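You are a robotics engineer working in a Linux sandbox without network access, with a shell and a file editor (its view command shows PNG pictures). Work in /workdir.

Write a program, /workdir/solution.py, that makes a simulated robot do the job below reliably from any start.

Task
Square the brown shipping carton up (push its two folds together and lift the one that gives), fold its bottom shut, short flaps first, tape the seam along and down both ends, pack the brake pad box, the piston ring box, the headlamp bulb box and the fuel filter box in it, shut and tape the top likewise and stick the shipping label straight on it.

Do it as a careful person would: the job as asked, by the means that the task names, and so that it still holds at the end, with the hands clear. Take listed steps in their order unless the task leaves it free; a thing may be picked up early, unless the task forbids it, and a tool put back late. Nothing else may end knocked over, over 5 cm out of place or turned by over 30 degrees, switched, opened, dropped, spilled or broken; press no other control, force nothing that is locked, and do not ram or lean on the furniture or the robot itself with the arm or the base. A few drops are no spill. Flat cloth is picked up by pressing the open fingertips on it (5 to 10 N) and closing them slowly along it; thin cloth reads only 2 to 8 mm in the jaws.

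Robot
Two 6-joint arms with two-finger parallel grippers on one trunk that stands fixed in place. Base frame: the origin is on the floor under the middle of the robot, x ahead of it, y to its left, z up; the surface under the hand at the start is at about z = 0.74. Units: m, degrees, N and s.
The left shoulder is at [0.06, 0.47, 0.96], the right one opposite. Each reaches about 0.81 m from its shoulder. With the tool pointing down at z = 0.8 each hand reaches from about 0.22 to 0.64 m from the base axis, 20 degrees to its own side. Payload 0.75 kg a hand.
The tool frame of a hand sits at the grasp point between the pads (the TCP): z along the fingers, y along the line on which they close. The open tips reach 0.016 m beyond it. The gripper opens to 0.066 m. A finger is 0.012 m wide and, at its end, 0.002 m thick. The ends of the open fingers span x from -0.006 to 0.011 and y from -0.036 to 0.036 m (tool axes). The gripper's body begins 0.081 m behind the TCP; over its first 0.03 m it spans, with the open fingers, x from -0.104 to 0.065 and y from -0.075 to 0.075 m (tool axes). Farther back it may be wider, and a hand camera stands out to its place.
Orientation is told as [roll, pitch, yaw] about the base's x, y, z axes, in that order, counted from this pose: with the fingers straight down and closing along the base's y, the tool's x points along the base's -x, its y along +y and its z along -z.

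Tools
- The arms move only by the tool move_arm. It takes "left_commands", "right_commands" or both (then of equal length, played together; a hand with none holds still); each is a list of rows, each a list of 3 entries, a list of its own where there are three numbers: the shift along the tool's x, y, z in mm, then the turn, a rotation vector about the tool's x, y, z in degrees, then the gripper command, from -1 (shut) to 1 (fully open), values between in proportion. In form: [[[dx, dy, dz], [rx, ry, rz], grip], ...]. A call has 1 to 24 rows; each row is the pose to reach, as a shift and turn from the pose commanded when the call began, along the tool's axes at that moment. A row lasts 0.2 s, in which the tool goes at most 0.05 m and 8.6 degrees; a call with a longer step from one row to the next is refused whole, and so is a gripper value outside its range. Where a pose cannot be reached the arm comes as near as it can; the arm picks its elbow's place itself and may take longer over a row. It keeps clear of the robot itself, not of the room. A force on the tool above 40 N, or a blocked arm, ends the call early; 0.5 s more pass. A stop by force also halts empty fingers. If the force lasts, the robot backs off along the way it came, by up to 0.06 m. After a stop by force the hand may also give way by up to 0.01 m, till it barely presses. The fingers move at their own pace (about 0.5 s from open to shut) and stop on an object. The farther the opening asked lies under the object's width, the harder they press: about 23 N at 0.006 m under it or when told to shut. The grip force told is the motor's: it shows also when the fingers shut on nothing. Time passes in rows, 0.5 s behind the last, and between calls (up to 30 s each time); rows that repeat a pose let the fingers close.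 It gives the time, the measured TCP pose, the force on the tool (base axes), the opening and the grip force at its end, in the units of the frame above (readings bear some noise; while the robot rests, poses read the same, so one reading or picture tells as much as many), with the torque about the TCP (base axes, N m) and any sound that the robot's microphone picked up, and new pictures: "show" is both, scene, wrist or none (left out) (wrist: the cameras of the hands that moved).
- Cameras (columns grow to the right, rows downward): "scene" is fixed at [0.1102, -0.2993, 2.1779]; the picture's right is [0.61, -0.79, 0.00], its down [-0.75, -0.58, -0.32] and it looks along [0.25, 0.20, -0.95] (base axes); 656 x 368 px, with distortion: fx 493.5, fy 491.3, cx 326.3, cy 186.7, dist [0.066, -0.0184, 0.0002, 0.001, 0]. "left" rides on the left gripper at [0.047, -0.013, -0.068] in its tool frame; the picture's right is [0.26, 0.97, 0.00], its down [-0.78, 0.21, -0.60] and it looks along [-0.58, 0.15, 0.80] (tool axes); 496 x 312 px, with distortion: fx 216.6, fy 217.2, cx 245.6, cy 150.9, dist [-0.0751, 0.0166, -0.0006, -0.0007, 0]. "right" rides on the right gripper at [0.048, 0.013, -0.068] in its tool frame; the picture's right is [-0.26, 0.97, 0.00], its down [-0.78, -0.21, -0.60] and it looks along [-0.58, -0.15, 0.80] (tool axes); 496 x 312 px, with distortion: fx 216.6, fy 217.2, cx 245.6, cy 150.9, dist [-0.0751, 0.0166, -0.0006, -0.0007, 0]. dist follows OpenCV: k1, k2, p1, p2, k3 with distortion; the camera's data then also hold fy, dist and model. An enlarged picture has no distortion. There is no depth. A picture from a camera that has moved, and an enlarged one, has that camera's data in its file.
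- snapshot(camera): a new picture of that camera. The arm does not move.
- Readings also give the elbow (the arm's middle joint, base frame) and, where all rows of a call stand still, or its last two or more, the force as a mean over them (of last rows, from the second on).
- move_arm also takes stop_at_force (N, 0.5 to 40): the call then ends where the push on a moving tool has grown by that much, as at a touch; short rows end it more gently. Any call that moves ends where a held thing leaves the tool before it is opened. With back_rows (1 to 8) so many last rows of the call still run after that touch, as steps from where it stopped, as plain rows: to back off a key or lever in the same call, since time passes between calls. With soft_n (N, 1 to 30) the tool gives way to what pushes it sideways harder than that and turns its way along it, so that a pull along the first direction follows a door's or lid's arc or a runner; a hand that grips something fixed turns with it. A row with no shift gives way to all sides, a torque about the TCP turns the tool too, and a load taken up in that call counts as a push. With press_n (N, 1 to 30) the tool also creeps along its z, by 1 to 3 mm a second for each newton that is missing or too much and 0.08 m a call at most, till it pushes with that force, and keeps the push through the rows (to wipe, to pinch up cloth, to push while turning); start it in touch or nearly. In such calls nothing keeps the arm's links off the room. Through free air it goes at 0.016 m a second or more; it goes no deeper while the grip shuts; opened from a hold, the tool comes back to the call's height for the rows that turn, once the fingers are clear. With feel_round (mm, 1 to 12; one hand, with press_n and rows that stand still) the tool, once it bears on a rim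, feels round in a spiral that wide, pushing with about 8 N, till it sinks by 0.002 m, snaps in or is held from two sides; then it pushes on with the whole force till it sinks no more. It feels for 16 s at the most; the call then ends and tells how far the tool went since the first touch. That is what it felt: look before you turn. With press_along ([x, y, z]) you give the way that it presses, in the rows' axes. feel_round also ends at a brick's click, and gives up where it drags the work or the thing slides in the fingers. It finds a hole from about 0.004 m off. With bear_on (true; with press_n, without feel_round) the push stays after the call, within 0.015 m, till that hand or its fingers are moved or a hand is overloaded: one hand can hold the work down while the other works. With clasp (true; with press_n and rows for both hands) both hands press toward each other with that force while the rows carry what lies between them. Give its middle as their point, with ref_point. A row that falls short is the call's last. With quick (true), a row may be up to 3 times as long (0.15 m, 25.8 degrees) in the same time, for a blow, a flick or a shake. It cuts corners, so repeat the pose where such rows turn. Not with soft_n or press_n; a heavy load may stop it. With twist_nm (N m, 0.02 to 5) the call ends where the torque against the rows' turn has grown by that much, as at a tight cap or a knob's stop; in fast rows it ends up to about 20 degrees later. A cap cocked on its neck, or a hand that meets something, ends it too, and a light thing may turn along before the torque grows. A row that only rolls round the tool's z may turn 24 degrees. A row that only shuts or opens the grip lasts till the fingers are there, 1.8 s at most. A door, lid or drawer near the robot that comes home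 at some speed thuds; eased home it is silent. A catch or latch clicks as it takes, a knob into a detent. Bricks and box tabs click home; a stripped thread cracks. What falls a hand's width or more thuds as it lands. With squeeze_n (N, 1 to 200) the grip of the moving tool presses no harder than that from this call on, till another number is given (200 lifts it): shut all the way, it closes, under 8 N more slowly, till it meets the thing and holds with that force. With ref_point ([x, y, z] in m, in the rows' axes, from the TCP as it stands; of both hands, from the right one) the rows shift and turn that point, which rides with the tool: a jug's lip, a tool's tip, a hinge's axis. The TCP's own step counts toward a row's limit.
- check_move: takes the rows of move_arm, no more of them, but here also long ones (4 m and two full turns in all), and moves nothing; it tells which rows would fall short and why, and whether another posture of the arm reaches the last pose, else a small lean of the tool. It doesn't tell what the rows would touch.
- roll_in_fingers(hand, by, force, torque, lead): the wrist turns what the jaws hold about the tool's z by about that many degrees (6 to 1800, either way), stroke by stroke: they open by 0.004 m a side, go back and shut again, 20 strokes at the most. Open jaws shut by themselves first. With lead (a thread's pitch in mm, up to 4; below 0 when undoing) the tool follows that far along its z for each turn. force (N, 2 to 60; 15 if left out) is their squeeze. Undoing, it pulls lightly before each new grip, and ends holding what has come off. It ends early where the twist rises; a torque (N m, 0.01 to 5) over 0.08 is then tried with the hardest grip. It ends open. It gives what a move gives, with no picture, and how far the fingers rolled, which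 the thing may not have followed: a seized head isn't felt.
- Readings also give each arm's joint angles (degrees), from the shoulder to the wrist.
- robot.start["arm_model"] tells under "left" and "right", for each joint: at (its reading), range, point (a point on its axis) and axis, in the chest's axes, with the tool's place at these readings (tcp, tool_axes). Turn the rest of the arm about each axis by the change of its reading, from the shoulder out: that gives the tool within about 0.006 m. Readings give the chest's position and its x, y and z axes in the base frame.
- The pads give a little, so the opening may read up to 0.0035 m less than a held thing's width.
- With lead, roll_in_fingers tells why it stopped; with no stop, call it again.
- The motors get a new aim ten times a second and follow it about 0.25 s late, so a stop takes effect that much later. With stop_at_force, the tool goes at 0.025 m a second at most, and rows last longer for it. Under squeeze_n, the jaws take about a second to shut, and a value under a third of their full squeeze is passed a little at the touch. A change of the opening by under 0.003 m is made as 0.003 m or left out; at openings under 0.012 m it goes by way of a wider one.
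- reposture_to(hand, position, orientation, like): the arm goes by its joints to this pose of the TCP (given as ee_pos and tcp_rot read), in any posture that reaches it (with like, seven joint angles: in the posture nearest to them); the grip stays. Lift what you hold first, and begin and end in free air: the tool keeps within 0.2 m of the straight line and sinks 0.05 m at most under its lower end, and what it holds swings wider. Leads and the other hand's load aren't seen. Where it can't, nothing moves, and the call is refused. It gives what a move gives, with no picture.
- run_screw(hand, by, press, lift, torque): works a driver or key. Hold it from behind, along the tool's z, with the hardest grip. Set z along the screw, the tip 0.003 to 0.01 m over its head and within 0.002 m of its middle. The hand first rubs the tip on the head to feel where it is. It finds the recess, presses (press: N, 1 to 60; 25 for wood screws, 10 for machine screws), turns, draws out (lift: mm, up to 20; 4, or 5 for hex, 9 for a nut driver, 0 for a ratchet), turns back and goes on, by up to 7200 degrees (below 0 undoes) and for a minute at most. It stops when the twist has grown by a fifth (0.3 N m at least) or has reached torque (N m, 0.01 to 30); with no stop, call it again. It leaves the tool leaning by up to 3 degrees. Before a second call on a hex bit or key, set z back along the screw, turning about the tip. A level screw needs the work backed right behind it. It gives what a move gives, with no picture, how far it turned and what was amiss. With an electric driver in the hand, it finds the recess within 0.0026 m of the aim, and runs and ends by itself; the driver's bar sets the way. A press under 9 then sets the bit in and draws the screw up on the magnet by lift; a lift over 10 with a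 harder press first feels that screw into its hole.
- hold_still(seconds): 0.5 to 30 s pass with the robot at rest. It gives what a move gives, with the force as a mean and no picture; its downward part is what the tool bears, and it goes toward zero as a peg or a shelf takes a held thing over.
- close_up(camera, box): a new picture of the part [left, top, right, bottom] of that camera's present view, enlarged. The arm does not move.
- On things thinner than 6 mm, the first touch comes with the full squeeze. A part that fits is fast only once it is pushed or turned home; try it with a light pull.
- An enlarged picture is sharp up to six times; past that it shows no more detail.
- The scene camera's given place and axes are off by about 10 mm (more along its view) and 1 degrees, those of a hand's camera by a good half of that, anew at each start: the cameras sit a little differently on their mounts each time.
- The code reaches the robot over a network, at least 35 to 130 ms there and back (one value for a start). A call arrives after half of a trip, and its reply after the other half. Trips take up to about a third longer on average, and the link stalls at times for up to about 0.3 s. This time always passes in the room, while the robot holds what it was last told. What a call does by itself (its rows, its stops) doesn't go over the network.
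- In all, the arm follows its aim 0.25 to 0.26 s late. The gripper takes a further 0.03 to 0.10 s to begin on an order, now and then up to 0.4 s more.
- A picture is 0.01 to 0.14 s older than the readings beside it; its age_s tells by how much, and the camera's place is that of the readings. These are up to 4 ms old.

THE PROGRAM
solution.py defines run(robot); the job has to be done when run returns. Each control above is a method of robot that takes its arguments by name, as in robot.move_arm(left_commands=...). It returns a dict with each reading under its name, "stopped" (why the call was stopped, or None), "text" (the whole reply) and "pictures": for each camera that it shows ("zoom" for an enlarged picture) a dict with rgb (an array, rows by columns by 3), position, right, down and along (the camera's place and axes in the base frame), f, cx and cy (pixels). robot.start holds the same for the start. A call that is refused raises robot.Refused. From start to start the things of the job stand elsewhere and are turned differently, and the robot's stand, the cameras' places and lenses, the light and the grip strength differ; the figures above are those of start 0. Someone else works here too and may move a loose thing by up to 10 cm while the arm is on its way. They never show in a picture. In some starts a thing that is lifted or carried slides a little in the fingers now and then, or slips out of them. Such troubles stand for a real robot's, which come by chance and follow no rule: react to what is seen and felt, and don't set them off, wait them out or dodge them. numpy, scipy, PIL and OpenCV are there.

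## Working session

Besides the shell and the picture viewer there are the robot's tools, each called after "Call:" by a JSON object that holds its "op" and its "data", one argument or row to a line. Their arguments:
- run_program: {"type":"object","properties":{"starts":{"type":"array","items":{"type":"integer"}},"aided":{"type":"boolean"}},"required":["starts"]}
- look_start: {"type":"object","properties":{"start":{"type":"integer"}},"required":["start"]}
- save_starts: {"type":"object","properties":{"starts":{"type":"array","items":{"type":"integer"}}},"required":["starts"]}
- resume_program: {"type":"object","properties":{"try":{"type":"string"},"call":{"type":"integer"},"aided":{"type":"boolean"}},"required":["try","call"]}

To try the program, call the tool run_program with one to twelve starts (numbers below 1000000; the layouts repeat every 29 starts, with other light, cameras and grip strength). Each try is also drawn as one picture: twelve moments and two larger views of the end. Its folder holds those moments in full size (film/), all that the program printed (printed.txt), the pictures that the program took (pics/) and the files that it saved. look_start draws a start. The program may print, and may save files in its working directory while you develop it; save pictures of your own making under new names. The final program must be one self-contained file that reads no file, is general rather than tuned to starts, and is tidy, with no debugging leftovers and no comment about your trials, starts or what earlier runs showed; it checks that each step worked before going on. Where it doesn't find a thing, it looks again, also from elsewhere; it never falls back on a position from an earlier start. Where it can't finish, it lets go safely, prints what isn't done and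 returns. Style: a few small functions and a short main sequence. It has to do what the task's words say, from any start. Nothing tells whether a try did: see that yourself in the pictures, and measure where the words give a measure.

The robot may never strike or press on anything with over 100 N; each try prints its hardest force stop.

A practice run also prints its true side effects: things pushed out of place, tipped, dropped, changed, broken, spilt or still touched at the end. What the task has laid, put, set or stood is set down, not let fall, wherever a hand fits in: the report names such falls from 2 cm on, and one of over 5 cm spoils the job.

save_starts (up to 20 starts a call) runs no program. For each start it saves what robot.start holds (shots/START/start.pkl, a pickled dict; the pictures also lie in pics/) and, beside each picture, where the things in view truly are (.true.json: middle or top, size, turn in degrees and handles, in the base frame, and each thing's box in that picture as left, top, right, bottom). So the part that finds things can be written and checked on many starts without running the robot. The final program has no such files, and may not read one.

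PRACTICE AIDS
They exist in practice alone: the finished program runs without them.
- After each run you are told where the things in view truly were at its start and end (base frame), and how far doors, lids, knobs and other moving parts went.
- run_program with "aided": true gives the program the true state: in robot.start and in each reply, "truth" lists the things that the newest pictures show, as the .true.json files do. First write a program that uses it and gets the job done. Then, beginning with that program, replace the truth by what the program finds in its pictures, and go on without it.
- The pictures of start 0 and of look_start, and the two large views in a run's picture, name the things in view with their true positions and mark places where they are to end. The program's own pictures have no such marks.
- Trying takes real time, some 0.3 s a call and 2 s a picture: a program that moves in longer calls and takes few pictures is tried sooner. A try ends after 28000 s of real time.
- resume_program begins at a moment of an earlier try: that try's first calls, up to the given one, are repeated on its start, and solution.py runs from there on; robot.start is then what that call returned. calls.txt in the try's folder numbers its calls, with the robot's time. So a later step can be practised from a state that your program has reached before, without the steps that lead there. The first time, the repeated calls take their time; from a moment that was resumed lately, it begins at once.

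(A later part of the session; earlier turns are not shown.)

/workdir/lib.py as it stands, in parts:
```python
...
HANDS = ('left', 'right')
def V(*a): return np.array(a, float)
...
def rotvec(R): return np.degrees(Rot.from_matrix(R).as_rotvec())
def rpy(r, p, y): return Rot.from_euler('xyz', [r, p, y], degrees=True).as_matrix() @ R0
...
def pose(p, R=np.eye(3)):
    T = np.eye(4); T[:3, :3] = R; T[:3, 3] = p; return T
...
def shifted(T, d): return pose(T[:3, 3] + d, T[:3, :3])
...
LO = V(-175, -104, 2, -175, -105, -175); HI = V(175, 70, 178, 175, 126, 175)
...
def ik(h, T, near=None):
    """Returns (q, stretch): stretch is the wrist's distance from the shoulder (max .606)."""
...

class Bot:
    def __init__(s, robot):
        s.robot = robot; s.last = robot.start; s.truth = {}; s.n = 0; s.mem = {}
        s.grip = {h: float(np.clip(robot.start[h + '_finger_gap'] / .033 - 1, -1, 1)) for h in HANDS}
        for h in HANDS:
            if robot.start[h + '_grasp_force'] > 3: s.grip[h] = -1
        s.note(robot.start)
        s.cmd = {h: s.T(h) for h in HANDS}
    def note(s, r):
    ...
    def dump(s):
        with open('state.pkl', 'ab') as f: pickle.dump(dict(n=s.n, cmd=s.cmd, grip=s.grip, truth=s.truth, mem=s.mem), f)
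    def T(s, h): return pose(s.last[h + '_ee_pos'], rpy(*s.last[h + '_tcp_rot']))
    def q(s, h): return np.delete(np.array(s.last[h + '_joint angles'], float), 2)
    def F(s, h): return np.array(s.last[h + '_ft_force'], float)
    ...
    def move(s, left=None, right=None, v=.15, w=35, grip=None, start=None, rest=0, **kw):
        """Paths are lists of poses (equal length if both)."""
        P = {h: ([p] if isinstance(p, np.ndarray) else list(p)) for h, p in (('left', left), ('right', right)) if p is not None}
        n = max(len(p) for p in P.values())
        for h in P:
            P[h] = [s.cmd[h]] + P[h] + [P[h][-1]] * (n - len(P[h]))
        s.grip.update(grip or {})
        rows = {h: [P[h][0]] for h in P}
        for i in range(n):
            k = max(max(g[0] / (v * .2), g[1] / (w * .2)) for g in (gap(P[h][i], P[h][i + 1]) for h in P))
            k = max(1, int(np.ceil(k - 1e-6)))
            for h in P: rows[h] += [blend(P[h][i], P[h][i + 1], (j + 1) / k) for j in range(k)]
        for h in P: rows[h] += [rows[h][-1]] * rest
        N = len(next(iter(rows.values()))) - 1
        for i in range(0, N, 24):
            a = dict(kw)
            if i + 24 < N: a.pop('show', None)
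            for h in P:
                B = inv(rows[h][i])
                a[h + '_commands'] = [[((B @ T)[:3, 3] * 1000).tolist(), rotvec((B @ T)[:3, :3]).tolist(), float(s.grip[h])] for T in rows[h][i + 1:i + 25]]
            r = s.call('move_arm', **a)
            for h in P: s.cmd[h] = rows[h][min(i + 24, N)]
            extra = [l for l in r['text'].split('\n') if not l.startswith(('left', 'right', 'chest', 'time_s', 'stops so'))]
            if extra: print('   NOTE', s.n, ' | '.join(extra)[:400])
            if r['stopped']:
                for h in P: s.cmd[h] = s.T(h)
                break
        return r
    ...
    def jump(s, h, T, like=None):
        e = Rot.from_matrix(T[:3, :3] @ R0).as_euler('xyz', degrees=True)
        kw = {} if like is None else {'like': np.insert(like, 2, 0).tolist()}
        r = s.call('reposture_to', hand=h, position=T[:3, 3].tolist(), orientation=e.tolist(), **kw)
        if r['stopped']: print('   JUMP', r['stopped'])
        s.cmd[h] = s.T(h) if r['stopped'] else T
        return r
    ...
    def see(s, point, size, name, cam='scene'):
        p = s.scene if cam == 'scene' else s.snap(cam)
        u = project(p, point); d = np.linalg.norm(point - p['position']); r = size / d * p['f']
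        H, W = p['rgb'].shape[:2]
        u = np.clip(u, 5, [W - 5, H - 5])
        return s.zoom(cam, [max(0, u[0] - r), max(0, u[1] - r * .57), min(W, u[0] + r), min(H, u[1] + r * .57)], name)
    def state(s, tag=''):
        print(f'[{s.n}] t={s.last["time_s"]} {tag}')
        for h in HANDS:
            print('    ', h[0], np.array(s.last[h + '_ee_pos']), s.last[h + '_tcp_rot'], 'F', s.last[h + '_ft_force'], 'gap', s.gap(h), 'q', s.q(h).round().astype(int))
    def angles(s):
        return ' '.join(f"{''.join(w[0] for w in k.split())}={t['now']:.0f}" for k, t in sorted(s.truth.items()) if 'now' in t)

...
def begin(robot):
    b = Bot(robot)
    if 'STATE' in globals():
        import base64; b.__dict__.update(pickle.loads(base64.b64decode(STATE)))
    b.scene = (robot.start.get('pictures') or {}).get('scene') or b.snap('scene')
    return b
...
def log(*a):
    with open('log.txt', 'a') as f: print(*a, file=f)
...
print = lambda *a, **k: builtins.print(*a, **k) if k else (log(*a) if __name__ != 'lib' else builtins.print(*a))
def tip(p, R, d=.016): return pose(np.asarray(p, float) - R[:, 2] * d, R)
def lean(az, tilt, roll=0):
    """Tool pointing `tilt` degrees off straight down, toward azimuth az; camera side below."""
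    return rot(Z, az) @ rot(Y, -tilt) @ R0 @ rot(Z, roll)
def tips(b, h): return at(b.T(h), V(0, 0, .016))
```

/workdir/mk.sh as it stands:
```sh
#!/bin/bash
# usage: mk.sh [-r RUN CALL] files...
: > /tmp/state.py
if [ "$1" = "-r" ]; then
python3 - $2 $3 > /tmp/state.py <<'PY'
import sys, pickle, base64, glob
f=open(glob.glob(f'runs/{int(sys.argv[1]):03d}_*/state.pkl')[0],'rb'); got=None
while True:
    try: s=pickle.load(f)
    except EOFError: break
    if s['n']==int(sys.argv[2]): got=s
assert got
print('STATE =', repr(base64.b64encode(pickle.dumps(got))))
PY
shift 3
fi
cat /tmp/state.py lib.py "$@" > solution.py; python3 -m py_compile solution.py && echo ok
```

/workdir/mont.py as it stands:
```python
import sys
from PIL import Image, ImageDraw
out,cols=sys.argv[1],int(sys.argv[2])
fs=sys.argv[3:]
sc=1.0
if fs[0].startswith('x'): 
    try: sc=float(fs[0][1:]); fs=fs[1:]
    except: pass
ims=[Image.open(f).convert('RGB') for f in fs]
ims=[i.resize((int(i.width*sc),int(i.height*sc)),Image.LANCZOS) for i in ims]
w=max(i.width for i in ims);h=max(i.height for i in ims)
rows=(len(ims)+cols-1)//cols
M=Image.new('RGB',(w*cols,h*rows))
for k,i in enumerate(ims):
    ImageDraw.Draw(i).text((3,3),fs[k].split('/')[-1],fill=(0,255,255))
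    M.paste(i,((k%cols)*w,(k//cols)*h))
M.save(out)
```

Call:
{"op": "resume_program", "data": {
  "try": "012_start0",
  "call": 28,
  "aided": true
}}

```text
start 0: the program ran to its end; ended at 122 s after 20 calls; force stops 0; side effects: none; picture: runs/013_start0/film.png
truly, at the start (base frame, m): brake pad box middle [0.385, -0.308, 0.764], turned -11.0 degrees; brown shipping carton inside top [0.425, 0.125, 0.828], turned -90.0 degrees; piston ring box middle [0.372, -0.407, 0.76], turned -4.0 degrees; headlamp bulb box middle [0.534, -0.327, 0.769], turned -6.0 degrees; fuel filter box middle [0.521, -0.426, 0.768], turned -9.0 degrees; shipping label middle [0.555, 0.522, 0.824], turned -90.0 degrees; brown shipping carton left bottom flap middle [0.38, 0.16, 0.749], turned to 0.0 degrees (shut 90.0, open 0.0); brown shipping carton front bottom flap middle [0.376, 0.125, 0.742], turned to 0.0 degrees (shut 90.0, open 0.0); brown shipping carton left wall middle [0.47, 0.16, 0.749], turned to 2.0 degrees (shut 90.0, open 0.0); brown shipping carton back bottom flap middle [0.376, -0.045, 0.752], turned to 0.0 degrees (shut 90.0, open 0.0); brown shipping carton back wall middle [0.47, -0.045, 0.752], turned to 178.0 degrees (shut 90.0, open 0.0); brown shipping carton left top flap middle [0.56, 0.16, 0.749], turned to 0.0 degrees (shut 90.0, open 0.0); brown shipping carton front top flap middle [0.564, 0.125, 0.742], turned to 0.0 degrees (shut 90.0, open 0.0); brown shipping carton back top flap middle [0.564, -0.045, 0.752], turned to 0.0 degrees (shut 90.0, open 0.0); spares board middle [0.463, -0.368, 0.75], turned -97.0 degrees; red tape gun middle [0.494, 0.375, 0.778], turned 0.0 degrees
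truly, at the end (base frame, m): brown shipping carton middle [0.466, 0.045, 0.745], turned -89.0 degrees; brake pad box middle [0.385, -0.308, 0.764], turned -11.0 degrees; piston ring box middle [0.372, -0.407, 0.76], turned -4.0 degrees; headlamp bulb box middle [0.534, -0.327, 0.769], turned -6.0 degrees; fuel filter box middle [0.521, -0.426, 0.768], turned -9.0 degrees; shipping label middle [0.555, 0.522, 0.824], turned -90.0 degrees; brown shipping carton right wall middle [0.472, -0.103, 0.827], turned to 72.0 degrees (shut 90.0, open 0.0); brown shipping carton right bottom flap middle [0.382, -0.104, 0.83], turned to 0.2 degrees (shut 90.0, open 0.0); brown shipping carton back wall middle [0.473, -0.007, 0.91], turned to 108.0 degrees (shut 90.0, open 0.0); brown shipping carton left bottom flap middle [0.381, 0.124, 0.826], turned to 21.6 degrees (shut 90.0, open 0.0); brown shipping carton back bottom flap middle [0.379, -0.009, 0.913], turned to 0.0 degrees (shut 90.0, open 0.0); brown shipping carton right top flap middle [0.562, -0.101, 0.824], turned to -0.0 degrees (shut 90.0, open 0.0); brown shipping carton back top flap middle [0.567, -0.005, 0.907], turned to 0.0 degrees (shut 90.0, open 0.0); brown shipping carton front bottom flap middle [0.373, 0.044, 0.744], turned to -4.9 degrees (shut 90.0, open 0.0); brown shipping carton left wall middle [0.467, 0.141, 0.828], turned to 72.0 degrees (shut 90.0, open 0.0); spares board middle [0.463, -0.368, 0.75], turned -97.0 degrees
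truly, parts that move: brown shipping carton left bottom flap turns from 90 (shut) to 0 (open) degrees: 0 at the start, 0 to 47.8 on the way, 21.6 at the end; brown shipping carton front bottom flap turns from 90 (shut) to 0 (open) degrees: 0 at the start, -4.9 to 0.6 on the way, -4.9 at the end; brown shipping carton left wall turns from 90 (shut) to 0 (open) degrees: 2 at the start, 2 to 93 on the way, 72 at the end; brown shipping carton back bottom flap turns from 90 (shut) to 0 (open) degrees: 0 at the start, 0 to 0 on the way, 0 at the end; brown shipping carton back wall turns from 90 (shut) to 0 (open) degrees: 178 at the start, 87 to 178 on the way, 108 at the end; brown shipping carton left top flap turns from 90 (shut) to 0 (open) degrees: 0 at the start, 0 to 0 on the way, 0 at the end; brown shipping carton front top flap turns from 90 (shut) to 0 (open) degrees: 0 at the start, 0 to 0 on the way, 0 at the end; brown shipping carton back top flap turns from 90 (shut) to 0 (open) degrees: 0 at the start, 0 to 0 on the way, 0 at the end
```

```bash
cd /workdir; R=$(ls -d runs/* | tail -1); cat $R/log.txt; head -40 $R/calls.txt | tail -15; python3 mont.py v/a.png 3 $R/l1.png $R/l2.png $R/s2.png
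```

```text
30 left off L [0.457 0.176 0.745] [ 6.  -1.8 -5.1] R [ 0.472 -0.075  0.92 ] [ 5.2  1.7 10.4] bbf=0 btf=0 bw=88 fbf=1 ftf=0 lbf=0 ltf=0 lw=92 rbf=0 rtf=-0 rw=92
31 ready L [0.385 0.212 0.863] [ 3.8 -1.  -3.5] R [ 0.472 -0.075  0.92 ] [ 5.6  1.3 10.2] bbf=0 btf=0 bw=88 fbf=1 ftf=0 lbf=0 ltf=0 lw=92 rbf=0 rtf=-0 rw=92
[0.42  0.166 0.85 ]
32 in 45 L [0.367 0.122 0.825] [-4.7  5.9  4.9] R [ 0.472 -0.076  0.92 ] [ 4.3  0.6 11.7] bbf=0 btf=0 bw=89 fbf=1 ftf=0 lbf=37 ltf=0 lw=91 rbf=0 rtf=-0 rw=91
33 out L [0.374 0.187 0.832] [-1.4 -0.1 -4.3] R [ 0.472 -0.076  0.92 ] [ 3.2  0.3 10.3] bbf=0 btf=0 bw=89 fbf=1 ftf=0 lbf=16 ltf=0 lw=91 rbf=0 rtf=-0 rw=91
34 in 90 L [0.376 0.114 0.825] [-4.6  5.5  4.9] R [ 0.472 -0.076  0.92 ] [ 2.6 -0.8 10.1] bbf=0 btf=0 bw=89 fbf=1 ftf=0 lbf=48 ltf=0 lw=91 rbf=0 rtf=-0 rw=91
35 out L [0.349 0.178 0.823] [-0.6 -0.8 -4.3] R [ 0.472 -0.077  0.92 ] [ 2.1 -0.4  9.7] bbf=0 btf=0 bw=89 fbf=1 ftf=0 lbf=22 ltf=0 lw=91 rbf=0 rtf=-0 rw=91
36 in 105 L [0.345 0.099 0.814] [-2.7  2.6  4.5] R [ 0.472 -0.077  0.92 ] [ 3.5 -0.8 10. ] bbf=0 btf=0 bw=89 fbf=1 ftf=0 lbf=23 ltf=0 lw=91 rbf=0 rtf=-0 rw=91
38 out L [0.318 0.175 0.809] [-1.7  0.1 -3.5] R [ 0.472 -0.077  0.92 ] [ 2.9 -0.7 10.4] bbf=0 btf=0 bw=89 fbf=1 ftf=0 lbf=22 ltf=0 lw=91 rbf=0 rtf=-0 rw=91
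39 in 105 L [0.306 0.092 0.797] [-0.9  1.5  3.7] R [ 0.472 -0.077  0.92 ] [ 3.  -0.3 10.4] bbf=0 btf=0 bw=89 fbf=1 ftf=0 lbf=22 ltf=0 lw=91 rbf=0 rtf=-0 rw=91
42 out L [0.285 0.176 0.796] [-1.7  0.6 -3.7] R [ 0.471 -0.077  0.92 ] [ 1.  -1.2  9.8] bbf=0 btf=0 bw=89 fbf=0 ftf=0 lbf=22 ltf=0 lw=91 rbf=0 rtf=-0 rw=91
43 in L [0.267 0.139 0.789] [ 2.3 -0.3  1.7] R [ 0.471 -0.077  0.92 ] [ 1.9 -0.4 10.1] bbf=0 btf=0 bw=89 fbf=0 ftf=0 lbf=22 ltf=0 lw=91 rbf=0 rtf=-0 rw=91
44 right off L [0.266 0.139 0.789] [ 1.2 -1.8  1.8] R [ 0.472 -0.108  0.918] [8.4 2.5 5. ] bbf=0 btf=0 bw=100 fbf=-1 ftf=0 lbf=22 ltf=0 lw=80 rbf=0 rtf=-0 rw=80
45 right off L [0.266 0.14  0.789] [ 2.3 -0.4  2.6] R [ 0.462 -0.133  0.935] [ 5.9  3.2 -3.1] bbf=0 btf=0 bw=108 fbf=-5 ftf=0 lbf=22 ltf=0 lw=72 rbf=0 rtf=-0 rw=72
46 out L [0.256 0.186 0.786] [-2.1  1.  -4.2] R [ 0.462 -0.134  0.936] [ 5.3  2.6 -2.3] bbf=0 btf=0 bw=108 fbf=-5 ftf=0 lbf=22 ltf=0 lw=72 rbf=0 rtf=-0 rw=72
26 45.7 s move_arm
27 46.9 s move_arm
28 48.1 s move_arm
29 49.2 s move_arm
30 50.8 s move_arm
31 55.0 s move_arm
32 57.8 s move_arm
33 61.4 s move_arm
34 64.2 s move_arm
35 68.0 s move_arm
36 70.8 s move_arm
37 70.8 s snapshot
38 74.6 s move_arm
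39 77.4 s move_arm
40 108.0 s hold_still
```

View /workdir/v/a.png

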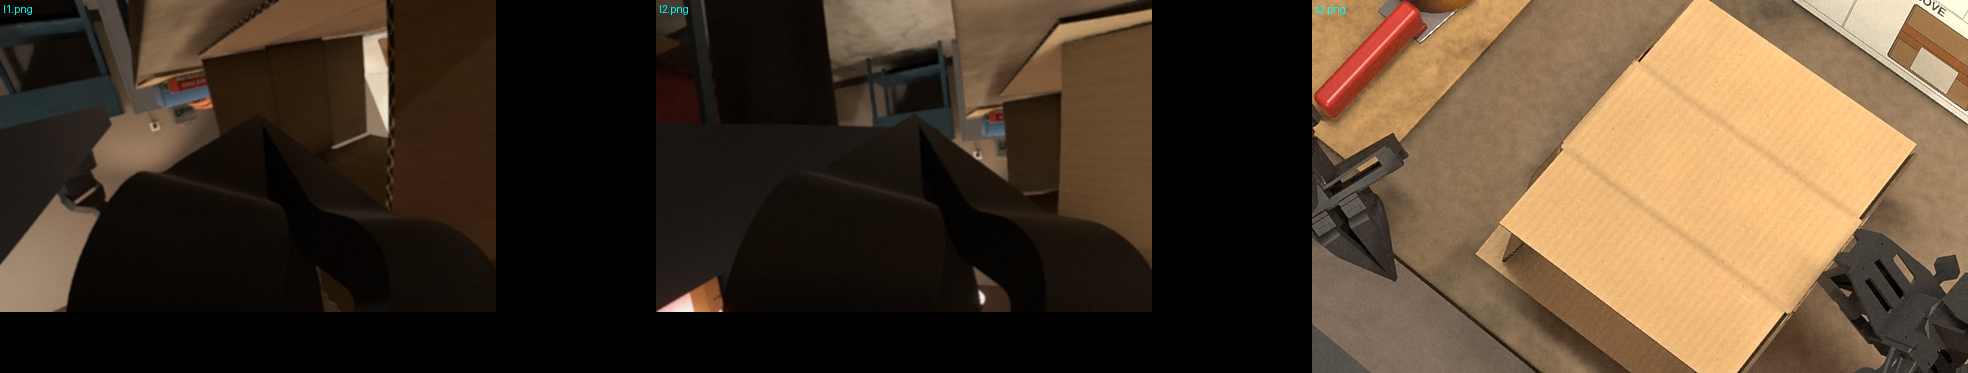

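```bash
cd /workdir; sed -i "s/grip=s.grip, truth=s.truth, mem=s.mem)/grip=s.grip, truth=s.truth, mem=s.mem, meas={h: s.T(h) for h in HANDS})/" lib.py
python3 - <<'EOF'
from lib import *
def states(r):
    import glob
    f=open(glob.glob(f'runs/{r:03d}_*/state.pkl')[0],'rb'); o={}
    while True:
        try: s=pickle.load(f); o[s['n']]=s
        except EOFError: return o
S=states(13)
for nm,n in (('l1',37),('l2',48)):
    l=pickle.load(open(f'runs/013_start0/{nm}.pkl','rb'))['last']
    for h in HANDS:
        T=pose(l[h+'_ee_pos'],rpy(*l[h+'_tcp_rot'])); C=S[n]['cmd'][h]
        print(n,h,T[:3,3]-C[:3,3],rotvec(T[:3,:3]@C[:3,:3].T), l[h+'_joint angles'])
EOF
cat > e5.py <<'EOF'
def run(robot):
    b = begin(robot)
    h='left'
    def rep(t):
        T,C=b.T(h),b.cmd[h]; log(b.n,t,1000*(T[:3,3]-C[:3,3]),rotvec(T[:3,:3]@C[:3,:3].T), b.F(h), b.q(h))
    A=pose(V(.35,.3,1.0),lean(0,0)); 
    b.jump(h,A); rep('jump')
    for k in range(3):
        b.move(left=shifted(A,V(0,-.2,0))); rep('y')
        b.move(left=A); rep('back')
    b.jump(h,A); rep('jump')
    for k in range(3):
        b.move(left=pose(V(.45,.2,1.0),lean(-40,50,40))); rep('rot')
        b.move(left=A); rep('back')
    b.jump(h,A); rep('jump')
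    for k in range(3):
        b.move(left=shifted(A,V(0,-.2,0)),rest=4); rep('y rest')
        b.move(left=A,rest=4); rep('back')
    b.jump(h,A); rep('jump')
    for k in range(3):
        for j in range(4): b.move(left=shifted(A,V(0,-.05*(j+1),0)))
        rep('y steps')
        b.move(left=A); rep('back')
    b.dump()
EOF
./mk.sh e5.py
```

```text
37 left [-0.123 -0.003 -0.053] [ 16.244 -16.233 -53.377] [54.7, 38.2, 0.0, 139.1, 175.1, 70.7, 157.1]
37 right [ 0.007 -0.003  0.006] [ 0.796 -0.408 -1.097] [29.0, 29.3, 0.0, 87.7, 60.0, 50.4, 174.6]
48 left [-0.092 -0.002 -0.061] [ 15.353 -16.095 -51.291] [24.1, 28.6, 0.0, 139.0, 92.8, 55.9, 175.2]
48 right [-0.002  0.001 -0.017] [-1.003  1.598  0.214] [23.1, 23.4, 0.0, 93.3, 56.7, 57.1, 173.6]
ok
```

Call:
{"op": "run_program", "data": {
  "starts": [0],
  "aided": true
}}

```text
start 0: the program ran to its end; ended at 70 s after 37 calls; force stops 0; side effects: none; picture: runs/014_start0/film.png
truly, at the start (base frame, m): brake pad box middle [0.385, -0.308, 0.764], turned -11.0 degrees; brown shipping carton inside top [0.425, 0.125, 0.828], turned -90.0 degrees; piston ring box middle [0.372, -0.407, 0.76], turned -4.0 degrees; headlamp bulb box middle [0.534, -0.327, 0.769], turned -6.0 degrees; fuel filter box middle [0.521, -0.426, 0.768], turned -9.0 degrees; shipping label middle [0.555, 0.522, 0.824], turned -90.0 degrees; brown shipping carton left bottom flap middle [0.38, 0.16, 0.749], turned to 0.0 degrees (shut 90.0, open 0.0); brown shipping carton front bottom flap middle [0.376, 0.125, 0.742], turned to 0.0 degrees (shut 90.0, open 0.0); brown shipping carton left wall middle [0.47, 0.16, 0.749], turned to 2.0 degrees (shut 90.0, open 0.0); brown shipping carton back bottom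 flap middle [0.376, -0.045, 0.752], turned to 0.0 degrees (shut 90.0, open 0.0); brown shipping carton back wall middle [0.47, -0.045, 0.752], turned to 178.0 degrees (shut 90.0, open 0.0); brown shipping carton left top flap middle [0.56, 0.16, 0.749], turned to 0.0 degrees (shut 90.0, open 0.0); brown shipping carton front top flap middle [0.564, 0.125, 0.742], turned to 0.0 degrees (shut 90.0, open 0.0); brown shipping carton back top flap middle [0.564, -0.045, 0.752], turned to 0.0 degrees (shut 90.0, open 0.0); spares board middle [0.463, -0.368, 0.75], turned -97.0 degrees; red tape gun middle [0.494, 0.375, 0.778], turned 0.0 degrees
truly, at the end (base frame, m): brake pad box middle [0.385, -0.308, 0.764], turned -11.0 degrees; brown shipping carton inside top [0.425, 0.125, 0.828], turned -90.0 degrees; piston ring box middle [0.372, -0.407, 0.76], turned -4.0 degrees; headlamp bulb box middle [0.534, -0.327, 0.769], turned -6.0 degrees; fuel filter box middle [0.521, -0.426, 0.768], turned -9.0 degrees; shipping label middle [0.555, 0.522, 0.824], turned -90.0 degrees; brown shipping carton left bottom flap middle [0.38, 0.16, 0.749], turned to 0.0 degrees (shut 90.0, open 0.0); red tape gun middle [0.494, 0.375, 0.778], turned 0.0 degrees; brown shipping carton left wall middle [0.47, 0.16, 0.749], turned to 2.0 degrees (shut 90.0, open 0.0); brown shipping carton front bottom flap middle [0.376, 0.125, 0.742], turned to 0.0 degrees (shut 90.0, open 0.0); brown shipping carton back bottom flap middle [0.376, -0.045, 0.752], turned to 0.0 degrees (shut 90.0, open 0.0); tape board middle [0.495, 0.44, 0.75], turned -90.0 degrees; brown shipping carton back wall middle [0.47, -0.045, 0.752], turned to 178.0 degrees (shut 90.0, open 0.0); brown shipping carton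 left top flap middle [0.56, 0.16, 0.749], turned to 0.0 degrees (shut 90.0, open 0.0); brown shipping carton front top flap middle [0.564, 0.125, 0.742], turned to 0.0 degrees (shut 90.0, open 0.0); label feeder middle [0.581, 0.522, 0.786], turned -90.0 degrees
truly, parts that move: brown shipping carton left bottom flap turns from 90 (shut) to 0 (open) degrees: 0 at the start, 0 to 0 on the way, 0 at the end; brown shipping carton front bottom flap turns from 90 (shut) to 0 (open) degrees: 0 at the start, 0 to 0 on the way, 0 at the end; brown shipping carton left wall turns from 90 (shut) to 0 (open) degrees: 2 at the start, 2 to 2 on the way, 2 at the end; brown shipping carton back bottom flap turns from 90 (shut) to 0 (open) degrees: 0 at the start, 0 to 0 on the way, 0 at the end; brown shipping carton back wall turns from 90 (shut) to 0 (open) degrees: 178 at the start, 178 to 178 on the way, 178 at the end; brown shipping carton left top flap turns from 90 (shut) to 0 (open) degrees: 0 at the start, 0 to 0 on the way, 0 at the end; brown shipping carton front top flap turns from 90 (shut) to 0 (open) degrees: 0 at the start, 0 to 0 on the way, 0 at the end; brown shipping carton back top flap turns from 90 (shut) to 0 (open) degrees: 0 at the start, 0 to 0 on the way, 0 at the end
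```

```bash
cd /workdir; R=$(ls -d runs/* | tail -1); cat $R/log.txt
```

```text
1 jump [ 0.3 -0.6 -6.8] [0.699 1.201 0.093] [ 5.2 -2.9  1.6] [ 30.5  -1.9 105.2   0.   78.1  30.5]
2 y [-1.9  1.2 -7.8] [ 0.701  0.599 -0.204] [-3.5  6.  -2.8] [52.  23.  71.   0.1 87.  51.7]
3 back [ 0.9 -0.4 -8.8] [0.699 1.101 0.093] [ 5.  -3.3  1.5] [ 30.4  -1.7 105.4   0.   77.7  30.4]
4 y [-2.9  2.9 -6.3] [ 0.701  0.599 -0.204] [-4.   5.6 -2. ] [51.9 22.6 71.4  0.1 87.  51.7]
5 back [ 0.2  0.4 -5.9] [0.699 1.101 0.093] [ 5.7 -3.8  1.7] [ 30.4  -2.1 105.2   0.   78.3  30.4]
6 y [-1.6  1.  -6.3] [ 0.701  0.599 -0.204] [-5.3  6.9 -2. ] [52.  23.1 70.6  0.1 87.3 51.7]
7 back [-0.8 -0.6 -5.3] [0.699 1.101 0.093] [ 5.7 -2.4  2.1] [ 30.6  -2.1 105.1   0.   78.4  30.6]
8 jump [-0.7 -0.7 -5.9] [ 0.6    0.9   -0.005] [ 4.1 -2.6  1.4] [ 30.6  -2.2 105.4   0.   78.   30.5]
9 rot [-2.8 -1.4 -3.2] [ 0.554  0.508 -0.235] [0.  0.1 2.1] [ 32.6  -1.1 117.5  21.3  15.6 -65.7]
10 back [-2.7  1.9 -5.1] [ 0.703  0.496 -0.603] [-4.3  2.7 -2.6] [ 30.5  -3.  106.1  -0.3  77.8  30. ]
11 rot [-3.2 -1.6 -3.1] [ 0.749  0.333 -0.818] [2.6 0.  2.6] [ 32.5  -1.1 117.6  22.6  15.6 -67.6]
12 back [-1.7  1.9 -4.9] [ 0.602  0.798 -0.304] [-5.2  3.  -3. ] [ 30.3  -2.8 105.8  -0.1  78.   30. ]
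13 rot [-1.6  0.2 -3.5] [ 0.761  0.662 -0.35 ] [ 0.2 -0.5  2.8] [ 32.2  -0.9 117.3  22.4  16.1 -67.1]
14 back [-2.9  0.9 -4.5] [ 0.702  0.396 -0.602] [-5.1  1.4 -2.2] [ 30.7  -3.  106.1  -0.4  77.7  30.2]
15 jump [-2.8  1.4 -4.8] [ 0.601  0.699 -0.204] [-4.5  2.1 -2.4] [ 30.5  -3.  106.1  -0.1  77.8  30.3]
16 y rest [-1.2  2.3 -8.2] [ 0.901  0.599 -0.105] [-5.7  6.5 -2.4] [51.9 23.1 70.9  0.  87.1 51.7]
17 back [-1.5 -1.5 -6.6] [0.899 1.301 0.09 ] [ 4.8 -3.5  1.5] [ 30.8  -2.  105.2  -0.1  78.4  30.8]
18 y rest [-1.8  2.9 -6.3] [ 0.901  0.699 -0.105] [-5.1  6.1 -3. ] [51.9 22.8 71.   0.  87.3 51.7]
19 back [-0.1 -0.9 -7.1] [0.898 1.302 0.19 ] [ 4.9 -3.1  0.3] [ 30.6  -1.8 105.1  -0.1  78.3  30.7]
20 y rest [-3.7  2.6 -6.6] [ 0.901  0.699 -0.105] [-5.1  6.4 -2.4] [52.1 22.6 71.3  0.  87.2 51.9]
21 back [ 0.3  0.6 -8.3] [0.898 1.302 0.19 ] [ 5.9 -3.2  1.7] [ 30.3  -1.8 105.3  -0.1  78.1  30.4]
22 jump [ 0.2  0.6 -8.4] [0.898 1.302 0.19 ] [ 3.8 -1.9  0.7] [ 30.3  -1.8 105.3  -0.1  78.1  30.4]
26 y steps [-1.3  2.4 -7.5] [ 0.901  0.699 -0.105] [-5.5  6.3 -2.9] [51.8 23.  70.9  0.  87.2 51.7]
27 back [ 0.7  0.  -7.2] [0.898 1.302 0.19 ] [ 5.2 -3.6  2.1] [ 30.4  -1.7 105.   -0.1  78.3  30.5]
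31 y steps [-1.1  3.3 -7. ] [ 0.901  0.699 -0.105] [-4.5  5.9 -1.4] [51.8 22.9 71.   0.1 87.2 51.7]
32 back [ 0.8  0.5 -7.1] [0.898 1.302 0.19 ] [ 5.1 -3.   0.8] [ 30.3  -1.8 105.1  -0.1  78.3  30.4]
36 y steps [-0.9  2.1 -7. ] [ 0.901  0.699 -0.105] [-4.5  7.1 -2.5] [51.8 23.1 70.7  0.1 87.3 51.6]
37 back [ 1.  -0.5 -6.4] [0.898 1.302 0.19 ] [ 5.  -4.2  1.7] [ 30.4  -1.7 104.8  -0.1  78.5  30.6]
```

```bash
cd /workdir; python3 - <<'EOF'
s=open('lib.py').read()
s=s.replace("""class Bot:""","""def trace(h, poses, q):
    out = []; worst = ''
    for i, T in enumerate(poses):
        n, D = ik(h, T, q)
        n[[3, 5]] += 360 * np.round((q - n)[[3, 5]] / 360)
        if D > .602: worst += f' reach{i}:{D:.3f}'
        elif (n < LO + 1).any() or (n > HI - 1).any(): worst += f' limit{i}:{n.round()}'
        elif i and np.abs(n - q).max() > 35: worst += f' jump{i}:{q.round()}>{n.round()}'
        q = n; out.append(n)
    return np.array(out), worst

class Bot:""")
s=s.replace("""        N = len(next(iter(rows.values()))) - 1
""","""        N = len(next(iter(rows.values()))) - 1
        for h in P:
            bad = trace(h, rows[h], s.q(h))[1]
            if bad: print('   PLAN', s.n + 1, h, bad[:200])
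""")
s=s.replace("""            if r['stopped']:
                for h in P: s.cmd[h] = s.T(h)""","""            if r['stopped']:
                for h in HANDS: s.cmd[h] = s.T(h) if h in P else s.cmd[h]""")
open('lib.py','w').write(s)
EOF
cat > e4.py <<'EOF'
def run(robot):
    b = begin(robot)
    def rep(*a): log(b.n, *a, 'L', tips(b,'left'), b.F('left'), 'R', tips(b,'right'), b.F('right'), b.angles(), b.truth['back wall']['pivot'])
    b.move(right=shifted(b.cmd['right'],V(0,-.008,-.002)), v=.03)
    b.move(left=shifted(b.cmd['left'],V(0,.035,.02)), v=.05)
    b.move(left=shifted(b.cmd['left'],V(0,.02,.12)))
    b.jump('left', pose(V(.3,.35,1.05),lean(0,0)), like=V(20,0,100,0,80,20))
    B=V(.472,-.077,.744); RR=b.cmd['right'][:3,:3]
    def P(th,r=.176,dz=-.003): return tip(B+r*V(0,-np.cos(np.radians(th)),np.sin(np.radians(th)))+V(0,0,dz),RR)
    for th in (100,110,120,130,140,150):
        b.move(right=P(th+3), v=.04, show='scene'); rep(th)
    for th in (135,120,110,100,90,80,70):
        b.move(right=P(th,.176+max(0,110-th)*.0005,0), v=.04, show='scene'); rep(th)
    b.move(right=shifted(b.cmd['right'],V(0,-.05,.03)), v=.03, show='scene'); rep('off')
    b.see(V(.47,.04,.8),.3,'s2')
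    b.dump()
EOF
./mk.sh -r 12 28 e4.py
```

```text
ok
```

Call:
{"op": "resume_program", "data": {
  "try": "012_start0",
  "call": 28,
  "aided": true
}}

```text
start 0: the program ran to its end; ended at 77 s after 19 calls; force stops 0; side effects: none; picture: runs/015_start0/film.png
truly, at the start (base frame, m): brake pad box middle [0.385, -0.308, 0.764], turned -11.0 degrees; brown shipping carton inside top [0.425, 0.125, 0.828], turned -90.0 degrees; piston ring box middle [0.372, -0.407, 0.76], turned -4.0 degrees; headlamp bulb box middle [0.534, -0.327, 0.769], turned -6.0 degrees; fuel filter box middle [0.521, -0.426, 0.768], turned -9.0 degrees; shipping label middle [0.555, 0.522, 0.824], turned -90.0 degrees; brown shipping carton left bottom flap middle [0.38, 0.16, 0.749], turned to 0.0 degrees (shut 90.0, open 0.0); brown shipping carton front bottom flap middle [0.376, 0.125, 0.742], turned to 0.0 degrees (shut 90.0, open 0.0); brown shipping carton left wall middle [0.47, 0.16, 0.749], turned to 2.0 degrees (shut 90.0, open 0.0); brown shipping carton back bottom flap middle [0.376, -0.045, 0.752], turned to 0.0 degrees (shut 90.0, open 0.0); brown shipping carton back wall middle [0.47, -0.045, 0.752], turned to 178.0 degrees (shut 90.0, open 0.0); brown shipping carton left top flap middle [0.56, 0.16, 0.749], turned to 0.0 degrees (shut 90.0, open 0.0); brown shipping carton front top flap middle [0.564, 0.125, 0.742], turned to 0.0 degrees (shut 90.0, open 0.0); brown shipping carton back top flap middle [0.564, -0.045, 0.752], turned to 0.0 degrees (shut 90.0, open 0.0); spares board middle [0.463, -0.368, 0.75], turned -97.0 degrees; red tape gun middle [0.494, 0.375, 0.778], turned 0.0 degrees
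truly, at the end (base frame, m): brown shipping carton middle [0.467, -0.011, 0.742], turned -88.0 degrees; brake pad box middle [0.385, -0.308, 0.764], turned -11.0 degrees; piston ring box middle [0.372, -0.407, 0.76], turned -4.0 degrees; headlamp bulb box middle [0.534, -0.327, 0.769], turned -6.0 degrees; fuel filter box middle [0.521, -0.426, 0.768], turned -9.0 degrees; shipping label middle [0.555, 0.522, 0.824], turned -90.0 degrees; brown shipping carton right wall middle [0.471, -0.136, 0.829], turned to 87.7 degrees (shut 90.0, open 0.0); brown shipping carton right bottom flap middle [0.381, -0.139, 0.828], turned to 0.2 degrees (shut 90.0, open 0.0); brown shipping carton right top flap middle [0.561, -0.133, 0.828], turned to -0.0 degrees (shut 90.0, open 0.0); spares board middle [0.463, -0.368, 0.75], turned -97.0 degrees; brown shipping carton back wall middle [0.467, -0.017, 0.915], turned to 92.3 degrees (shut 90.0, open 0.0); brown shipping carton back bottom flap middle [0.374, -0.021, 0.915], turned to 0.0 degrees (shut 90.0, open 0.0); brown shipping carton back top flap middle [0.561, -0.014, 0.915], turned to 0.0 degrees (shut 90.0, open 0.0); brown shipping carton left bottom flap middle [0.373, 0.105, 0.829], turned to 0.0 degrees (shut 90.0, open 0.0); brown shipping carton front bottom flap middle [0.373, -0.014, 0.742], turned to 0.6 degrees (shut 90.0, open 0.0); red tape gun middle [0.494, 0.375, 0.778], turned 0.0 degrees
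truly, parts that move: brown shipping carton left bottom flap turns from 90 (shut) to 0 (open) degrees: 0 at the start, 0 to 0 on the way, 0 at the end; brown shipping carton front bottom flap turns from 90 (shut) to 0 (open) degrees: 0 at the start, 0 to 0.6 on the way, 0.6 at the end; brown shipping carton left wall turns from 90 (shut) to 0 (open) degrees: 2 at the start, 2 to 135 on the way, 87.7 at the end; brown shipping carton back bottom flap turns from 90 (shut) to 0 (open) degrees: 0 at the start, 0 to 0 on the way, 0 at the end; brown shipping carton back wall turns from 90 (shut) to 0 (open) degrees: 178 at the start, 45 to 178 on the way, 92.3 at the end; brown shipping carton left top flap turns from 90 (shut) to 0 (open) degrees: 0 at the start, 0 to 0 on the way, 0 at the end; brown shipping carton front top flap turns from 90 (shut) to 0 (open) degrees: 0 at the start, 0 to 0.1 on the way, 0.1 at the end; brown shipping carton back top flap turns from 90 (shut) to 0 (open) degrees: 0 at the start, 0 to 0 on the way, 0 at the end
```

```bash
cd /workdir; R=$(ls -d runs/* | tail -1); sed -E 's/L \[[^]]*\] \[[^]]*\]//; s/[a-z]+f=-?0 //g' $R/log.txt
```

```text
   PLAN 29 right  limit0:[ 31.  30.  87.  59.  50. 176.] limit1:[ 30.  30.  88.  59.  50. 175.] limit2:[ 30.  29.  88.  59.  51. 174.]
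   PLAN 33 right  limit0:[ 30.  29.  88.  59.  51. 174.] limit1:[ 30.  30.  87.  59.  50. 176.] limit2:[ 31.  31.  85.  59.  50. 177.] limit3:[ 32.  32.  84.  58.  50. 178.] limit4:[ 32.  33.  82.  58.  50. 179.] limi
33 100  R [ 0.472 -0.063  0.919] [-2.8 -2.9 10.8] bw=84 fbf=1 lw=96 rw=96 [0.479, -0.058, 0.913]
   PLAN 34 right  limit0:[ 33.  34.  80.  57.  50. 180.] limit1:[ 34.  35.  79.  57.  49. 181.] limit2:[ 34.  36.  78.  57.  49. 182.] limit3:[ 35.  37.  77.  57.  49. 183.] limit4:[ 36.  38.  75.  56.  48. 183.]
34 110  R [ 0.47  -0.04   0.915] [ 0.3  1.  12.2] bw=76 fbf=1 lw=104 rw=104 [0.478, -0.035, 0.908]
   PLAN 35 right  limit0:[ 36.  38.  75.  56.  48. 183.] limit1:[ 36.  39.  74.  56.  48. 184.] limit2:[ 37.  40.  73.  56.  48. 185.] limit3:[ 38.  41.  71.  56.  47. 185.] limit4:[ 38.  42.  70.  55.  47. 186.]
35 120  R [ 0.464 -0.009  0.897] [0.9 1.9 7.5] bw=59 fbf=1 lw=121 rw=121 [0.47, -0.004, 0.89]
   PLAN 36 right  limit0:[ 38.  42.  70.  55.  47. 186.] limit1:[ 39.  43.  69.  55.  47. 186.] limit2:[ 39.  45.  68.  55.  46. 187.] limit3:[ 40.  46.  66.  55.  46. 187.] limit4:[ 40.  47.  65.  55.  46. 188.]
36 130  R [ 0.462 -0.01   0.891] [0.5 2.7 7. ] bw=56 fbf=1 lw=124 rw=124 [0.469, -0.005, 0.884]
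   PLAN 37 right  limit0:[ 40.  47.  65.  55.  46. 188.] limit1:[ 41.  48.  64.  55.  45. 188.] limit2:[ 41.  50.  62.  55.  45. 189.] limit3:[ 41.  51.  61.  55.  45. 189.] limit4:[ 42.  52.  60.  54.  45. 189.]
37 140  R [0.467 0.004 0.872] [-5.9 -7.  11.4] bw=45 fbf=1 lw=135 rw=135 [0.473, 0.008, 0.864]
   PLAN 38 right  limit0:[ 42.  52.  60.  54.  45. 189.] limit1:[ 42.  53.  58.  54.  44. 190.] limit2:[ 42.  55.  57.  54.  44. 190.] limit3:[ 43.  56.  56.  54.  44. 190.] limit4:[ 43.  57.  54.  54.  44. 190.]
38 150  R [0.477 0.021 0.871] [ -9.  -11.2  24.5] bw=45 fbf=1 lw=135 rw=135 [0.483, 0.026, 0.863]
   PLAN 39 right  limit0:[ 43.  57.  54.  54.  44. 190.] limit1:[ 43.  56.  56.  54.  44. 190.] limit2:[ 42.  55.  57.  55.  44. 190.] limit3:[ 42.  54.  58.  55.  44. 189.] limit4:[ 42.  52.  60.  55.  44. 189.] limi
39 135  R [ 0.46  -0.006  0.872] [ 5.9  6.6 -0.6] bw=45 fbf=1 lw=135 rw=135 [0.467, -0.002, 0.864]
   PLAN 40 right  limit0:[ 41.  48.  64.  54.  46. 189.] limit1:[ 40.  47.  65.  55.  46. 188.] limit2:[ 40.  45.  66.  55.  46. 188.] limit3:[ 39.  44.  68.  55.  47. 187.] limit4:[ 38.  43.  69.  55.  47. 187.] limi
40 120  R [ 0.462 -0.045  0.896] [ 6.3  5.4 -1.6] bw=58 fbf=1 lw=122 rw=122 [0.468, -0.041, 0.888]
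   PLAN 41 right  limit0:[ 37.  41.  71.  55.  48. 186.] limit1:[ 37.  40.  73.  56.  48. 185.] limit2:[ 36.  39.  74.  56.  48. 184.] limit3:[ 36.  37.  75.  56.  49. 184.] limit4:[ 35.  36.  77.  56.  49. 183.]
41 110  R [ 0.463 -0.073  0.91 ] [7.  3.5 0. ] bw=69 fbf=1 lw=111 rw=111 [0.469, -0.07, 0.902]
   PLAN 42 right  limit0:[ 35.  36.  77.  56.  49. 183.] limit1:[ 34.  35.  78.  56.  49. 182.] limit2:[ 34.  34.  79.  57.  50. 182.] limit3:[ 33.  33.  80.  57.  50. 181.] limit4:[ 32.  32.  81.  57.  51. 181.]
42 100  R [ 0.464 -0.103  0.92 ] [ 6.8  2.7 -3.3] bw=80 fbf=1 lw=100 rw=100 [0.47, -0.1, 0.911]
   PLAN 43 right  limit0:[ 32.  32.  81.  57.  51. 181.] limit1:[ 32.  32.  82.  57.  51. 180.] limit2:[ 31.  31.  83.  57.  52. 179.] limit3:[ 30.  30.  84.  57.  52. 179.] limit4:[ 30.  30.  85.  57.  52. 178.] limi
43 90  R [ 0.463 -0.136  0.929] [ 6.9  3.1 -2.8] bw=91 fbf=1 lw=89 rw=89 [0.471, -0.135, 0.913]
   PLAN 44 right  limit0:[ 29.  29.  86.  57.  53. 177.] limit1:[ 28.  28.  87.  57.  53. 177.] limit2:[ 27.  28.  87.  58.  54. 176.] limit3:[ 27.  27.  88.  58.  54. 175.] limit4:[ 26.  27.  89.  58.  54. 174.]
44 80  R [ 0.464 -0.169  0.931] [ 7.  3. -2.] bw=92 fbf=1 lw=88 rw=88 [0.471, -0.137, 0.913]
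45 70  R [ 0.464 -0.202  0.928] [ 7.6  1.6 -3.3] bw=92 fbf=1 lw=88 rw=88 [0.471, -0.137, 0.913]
46 off  R [ 0.464 -0.252  0.956] [ 5.8  1.6 -2.6] bw=92 fbf=1 lw=88 rw=88 [0.471, -0.137, 0.913]
```

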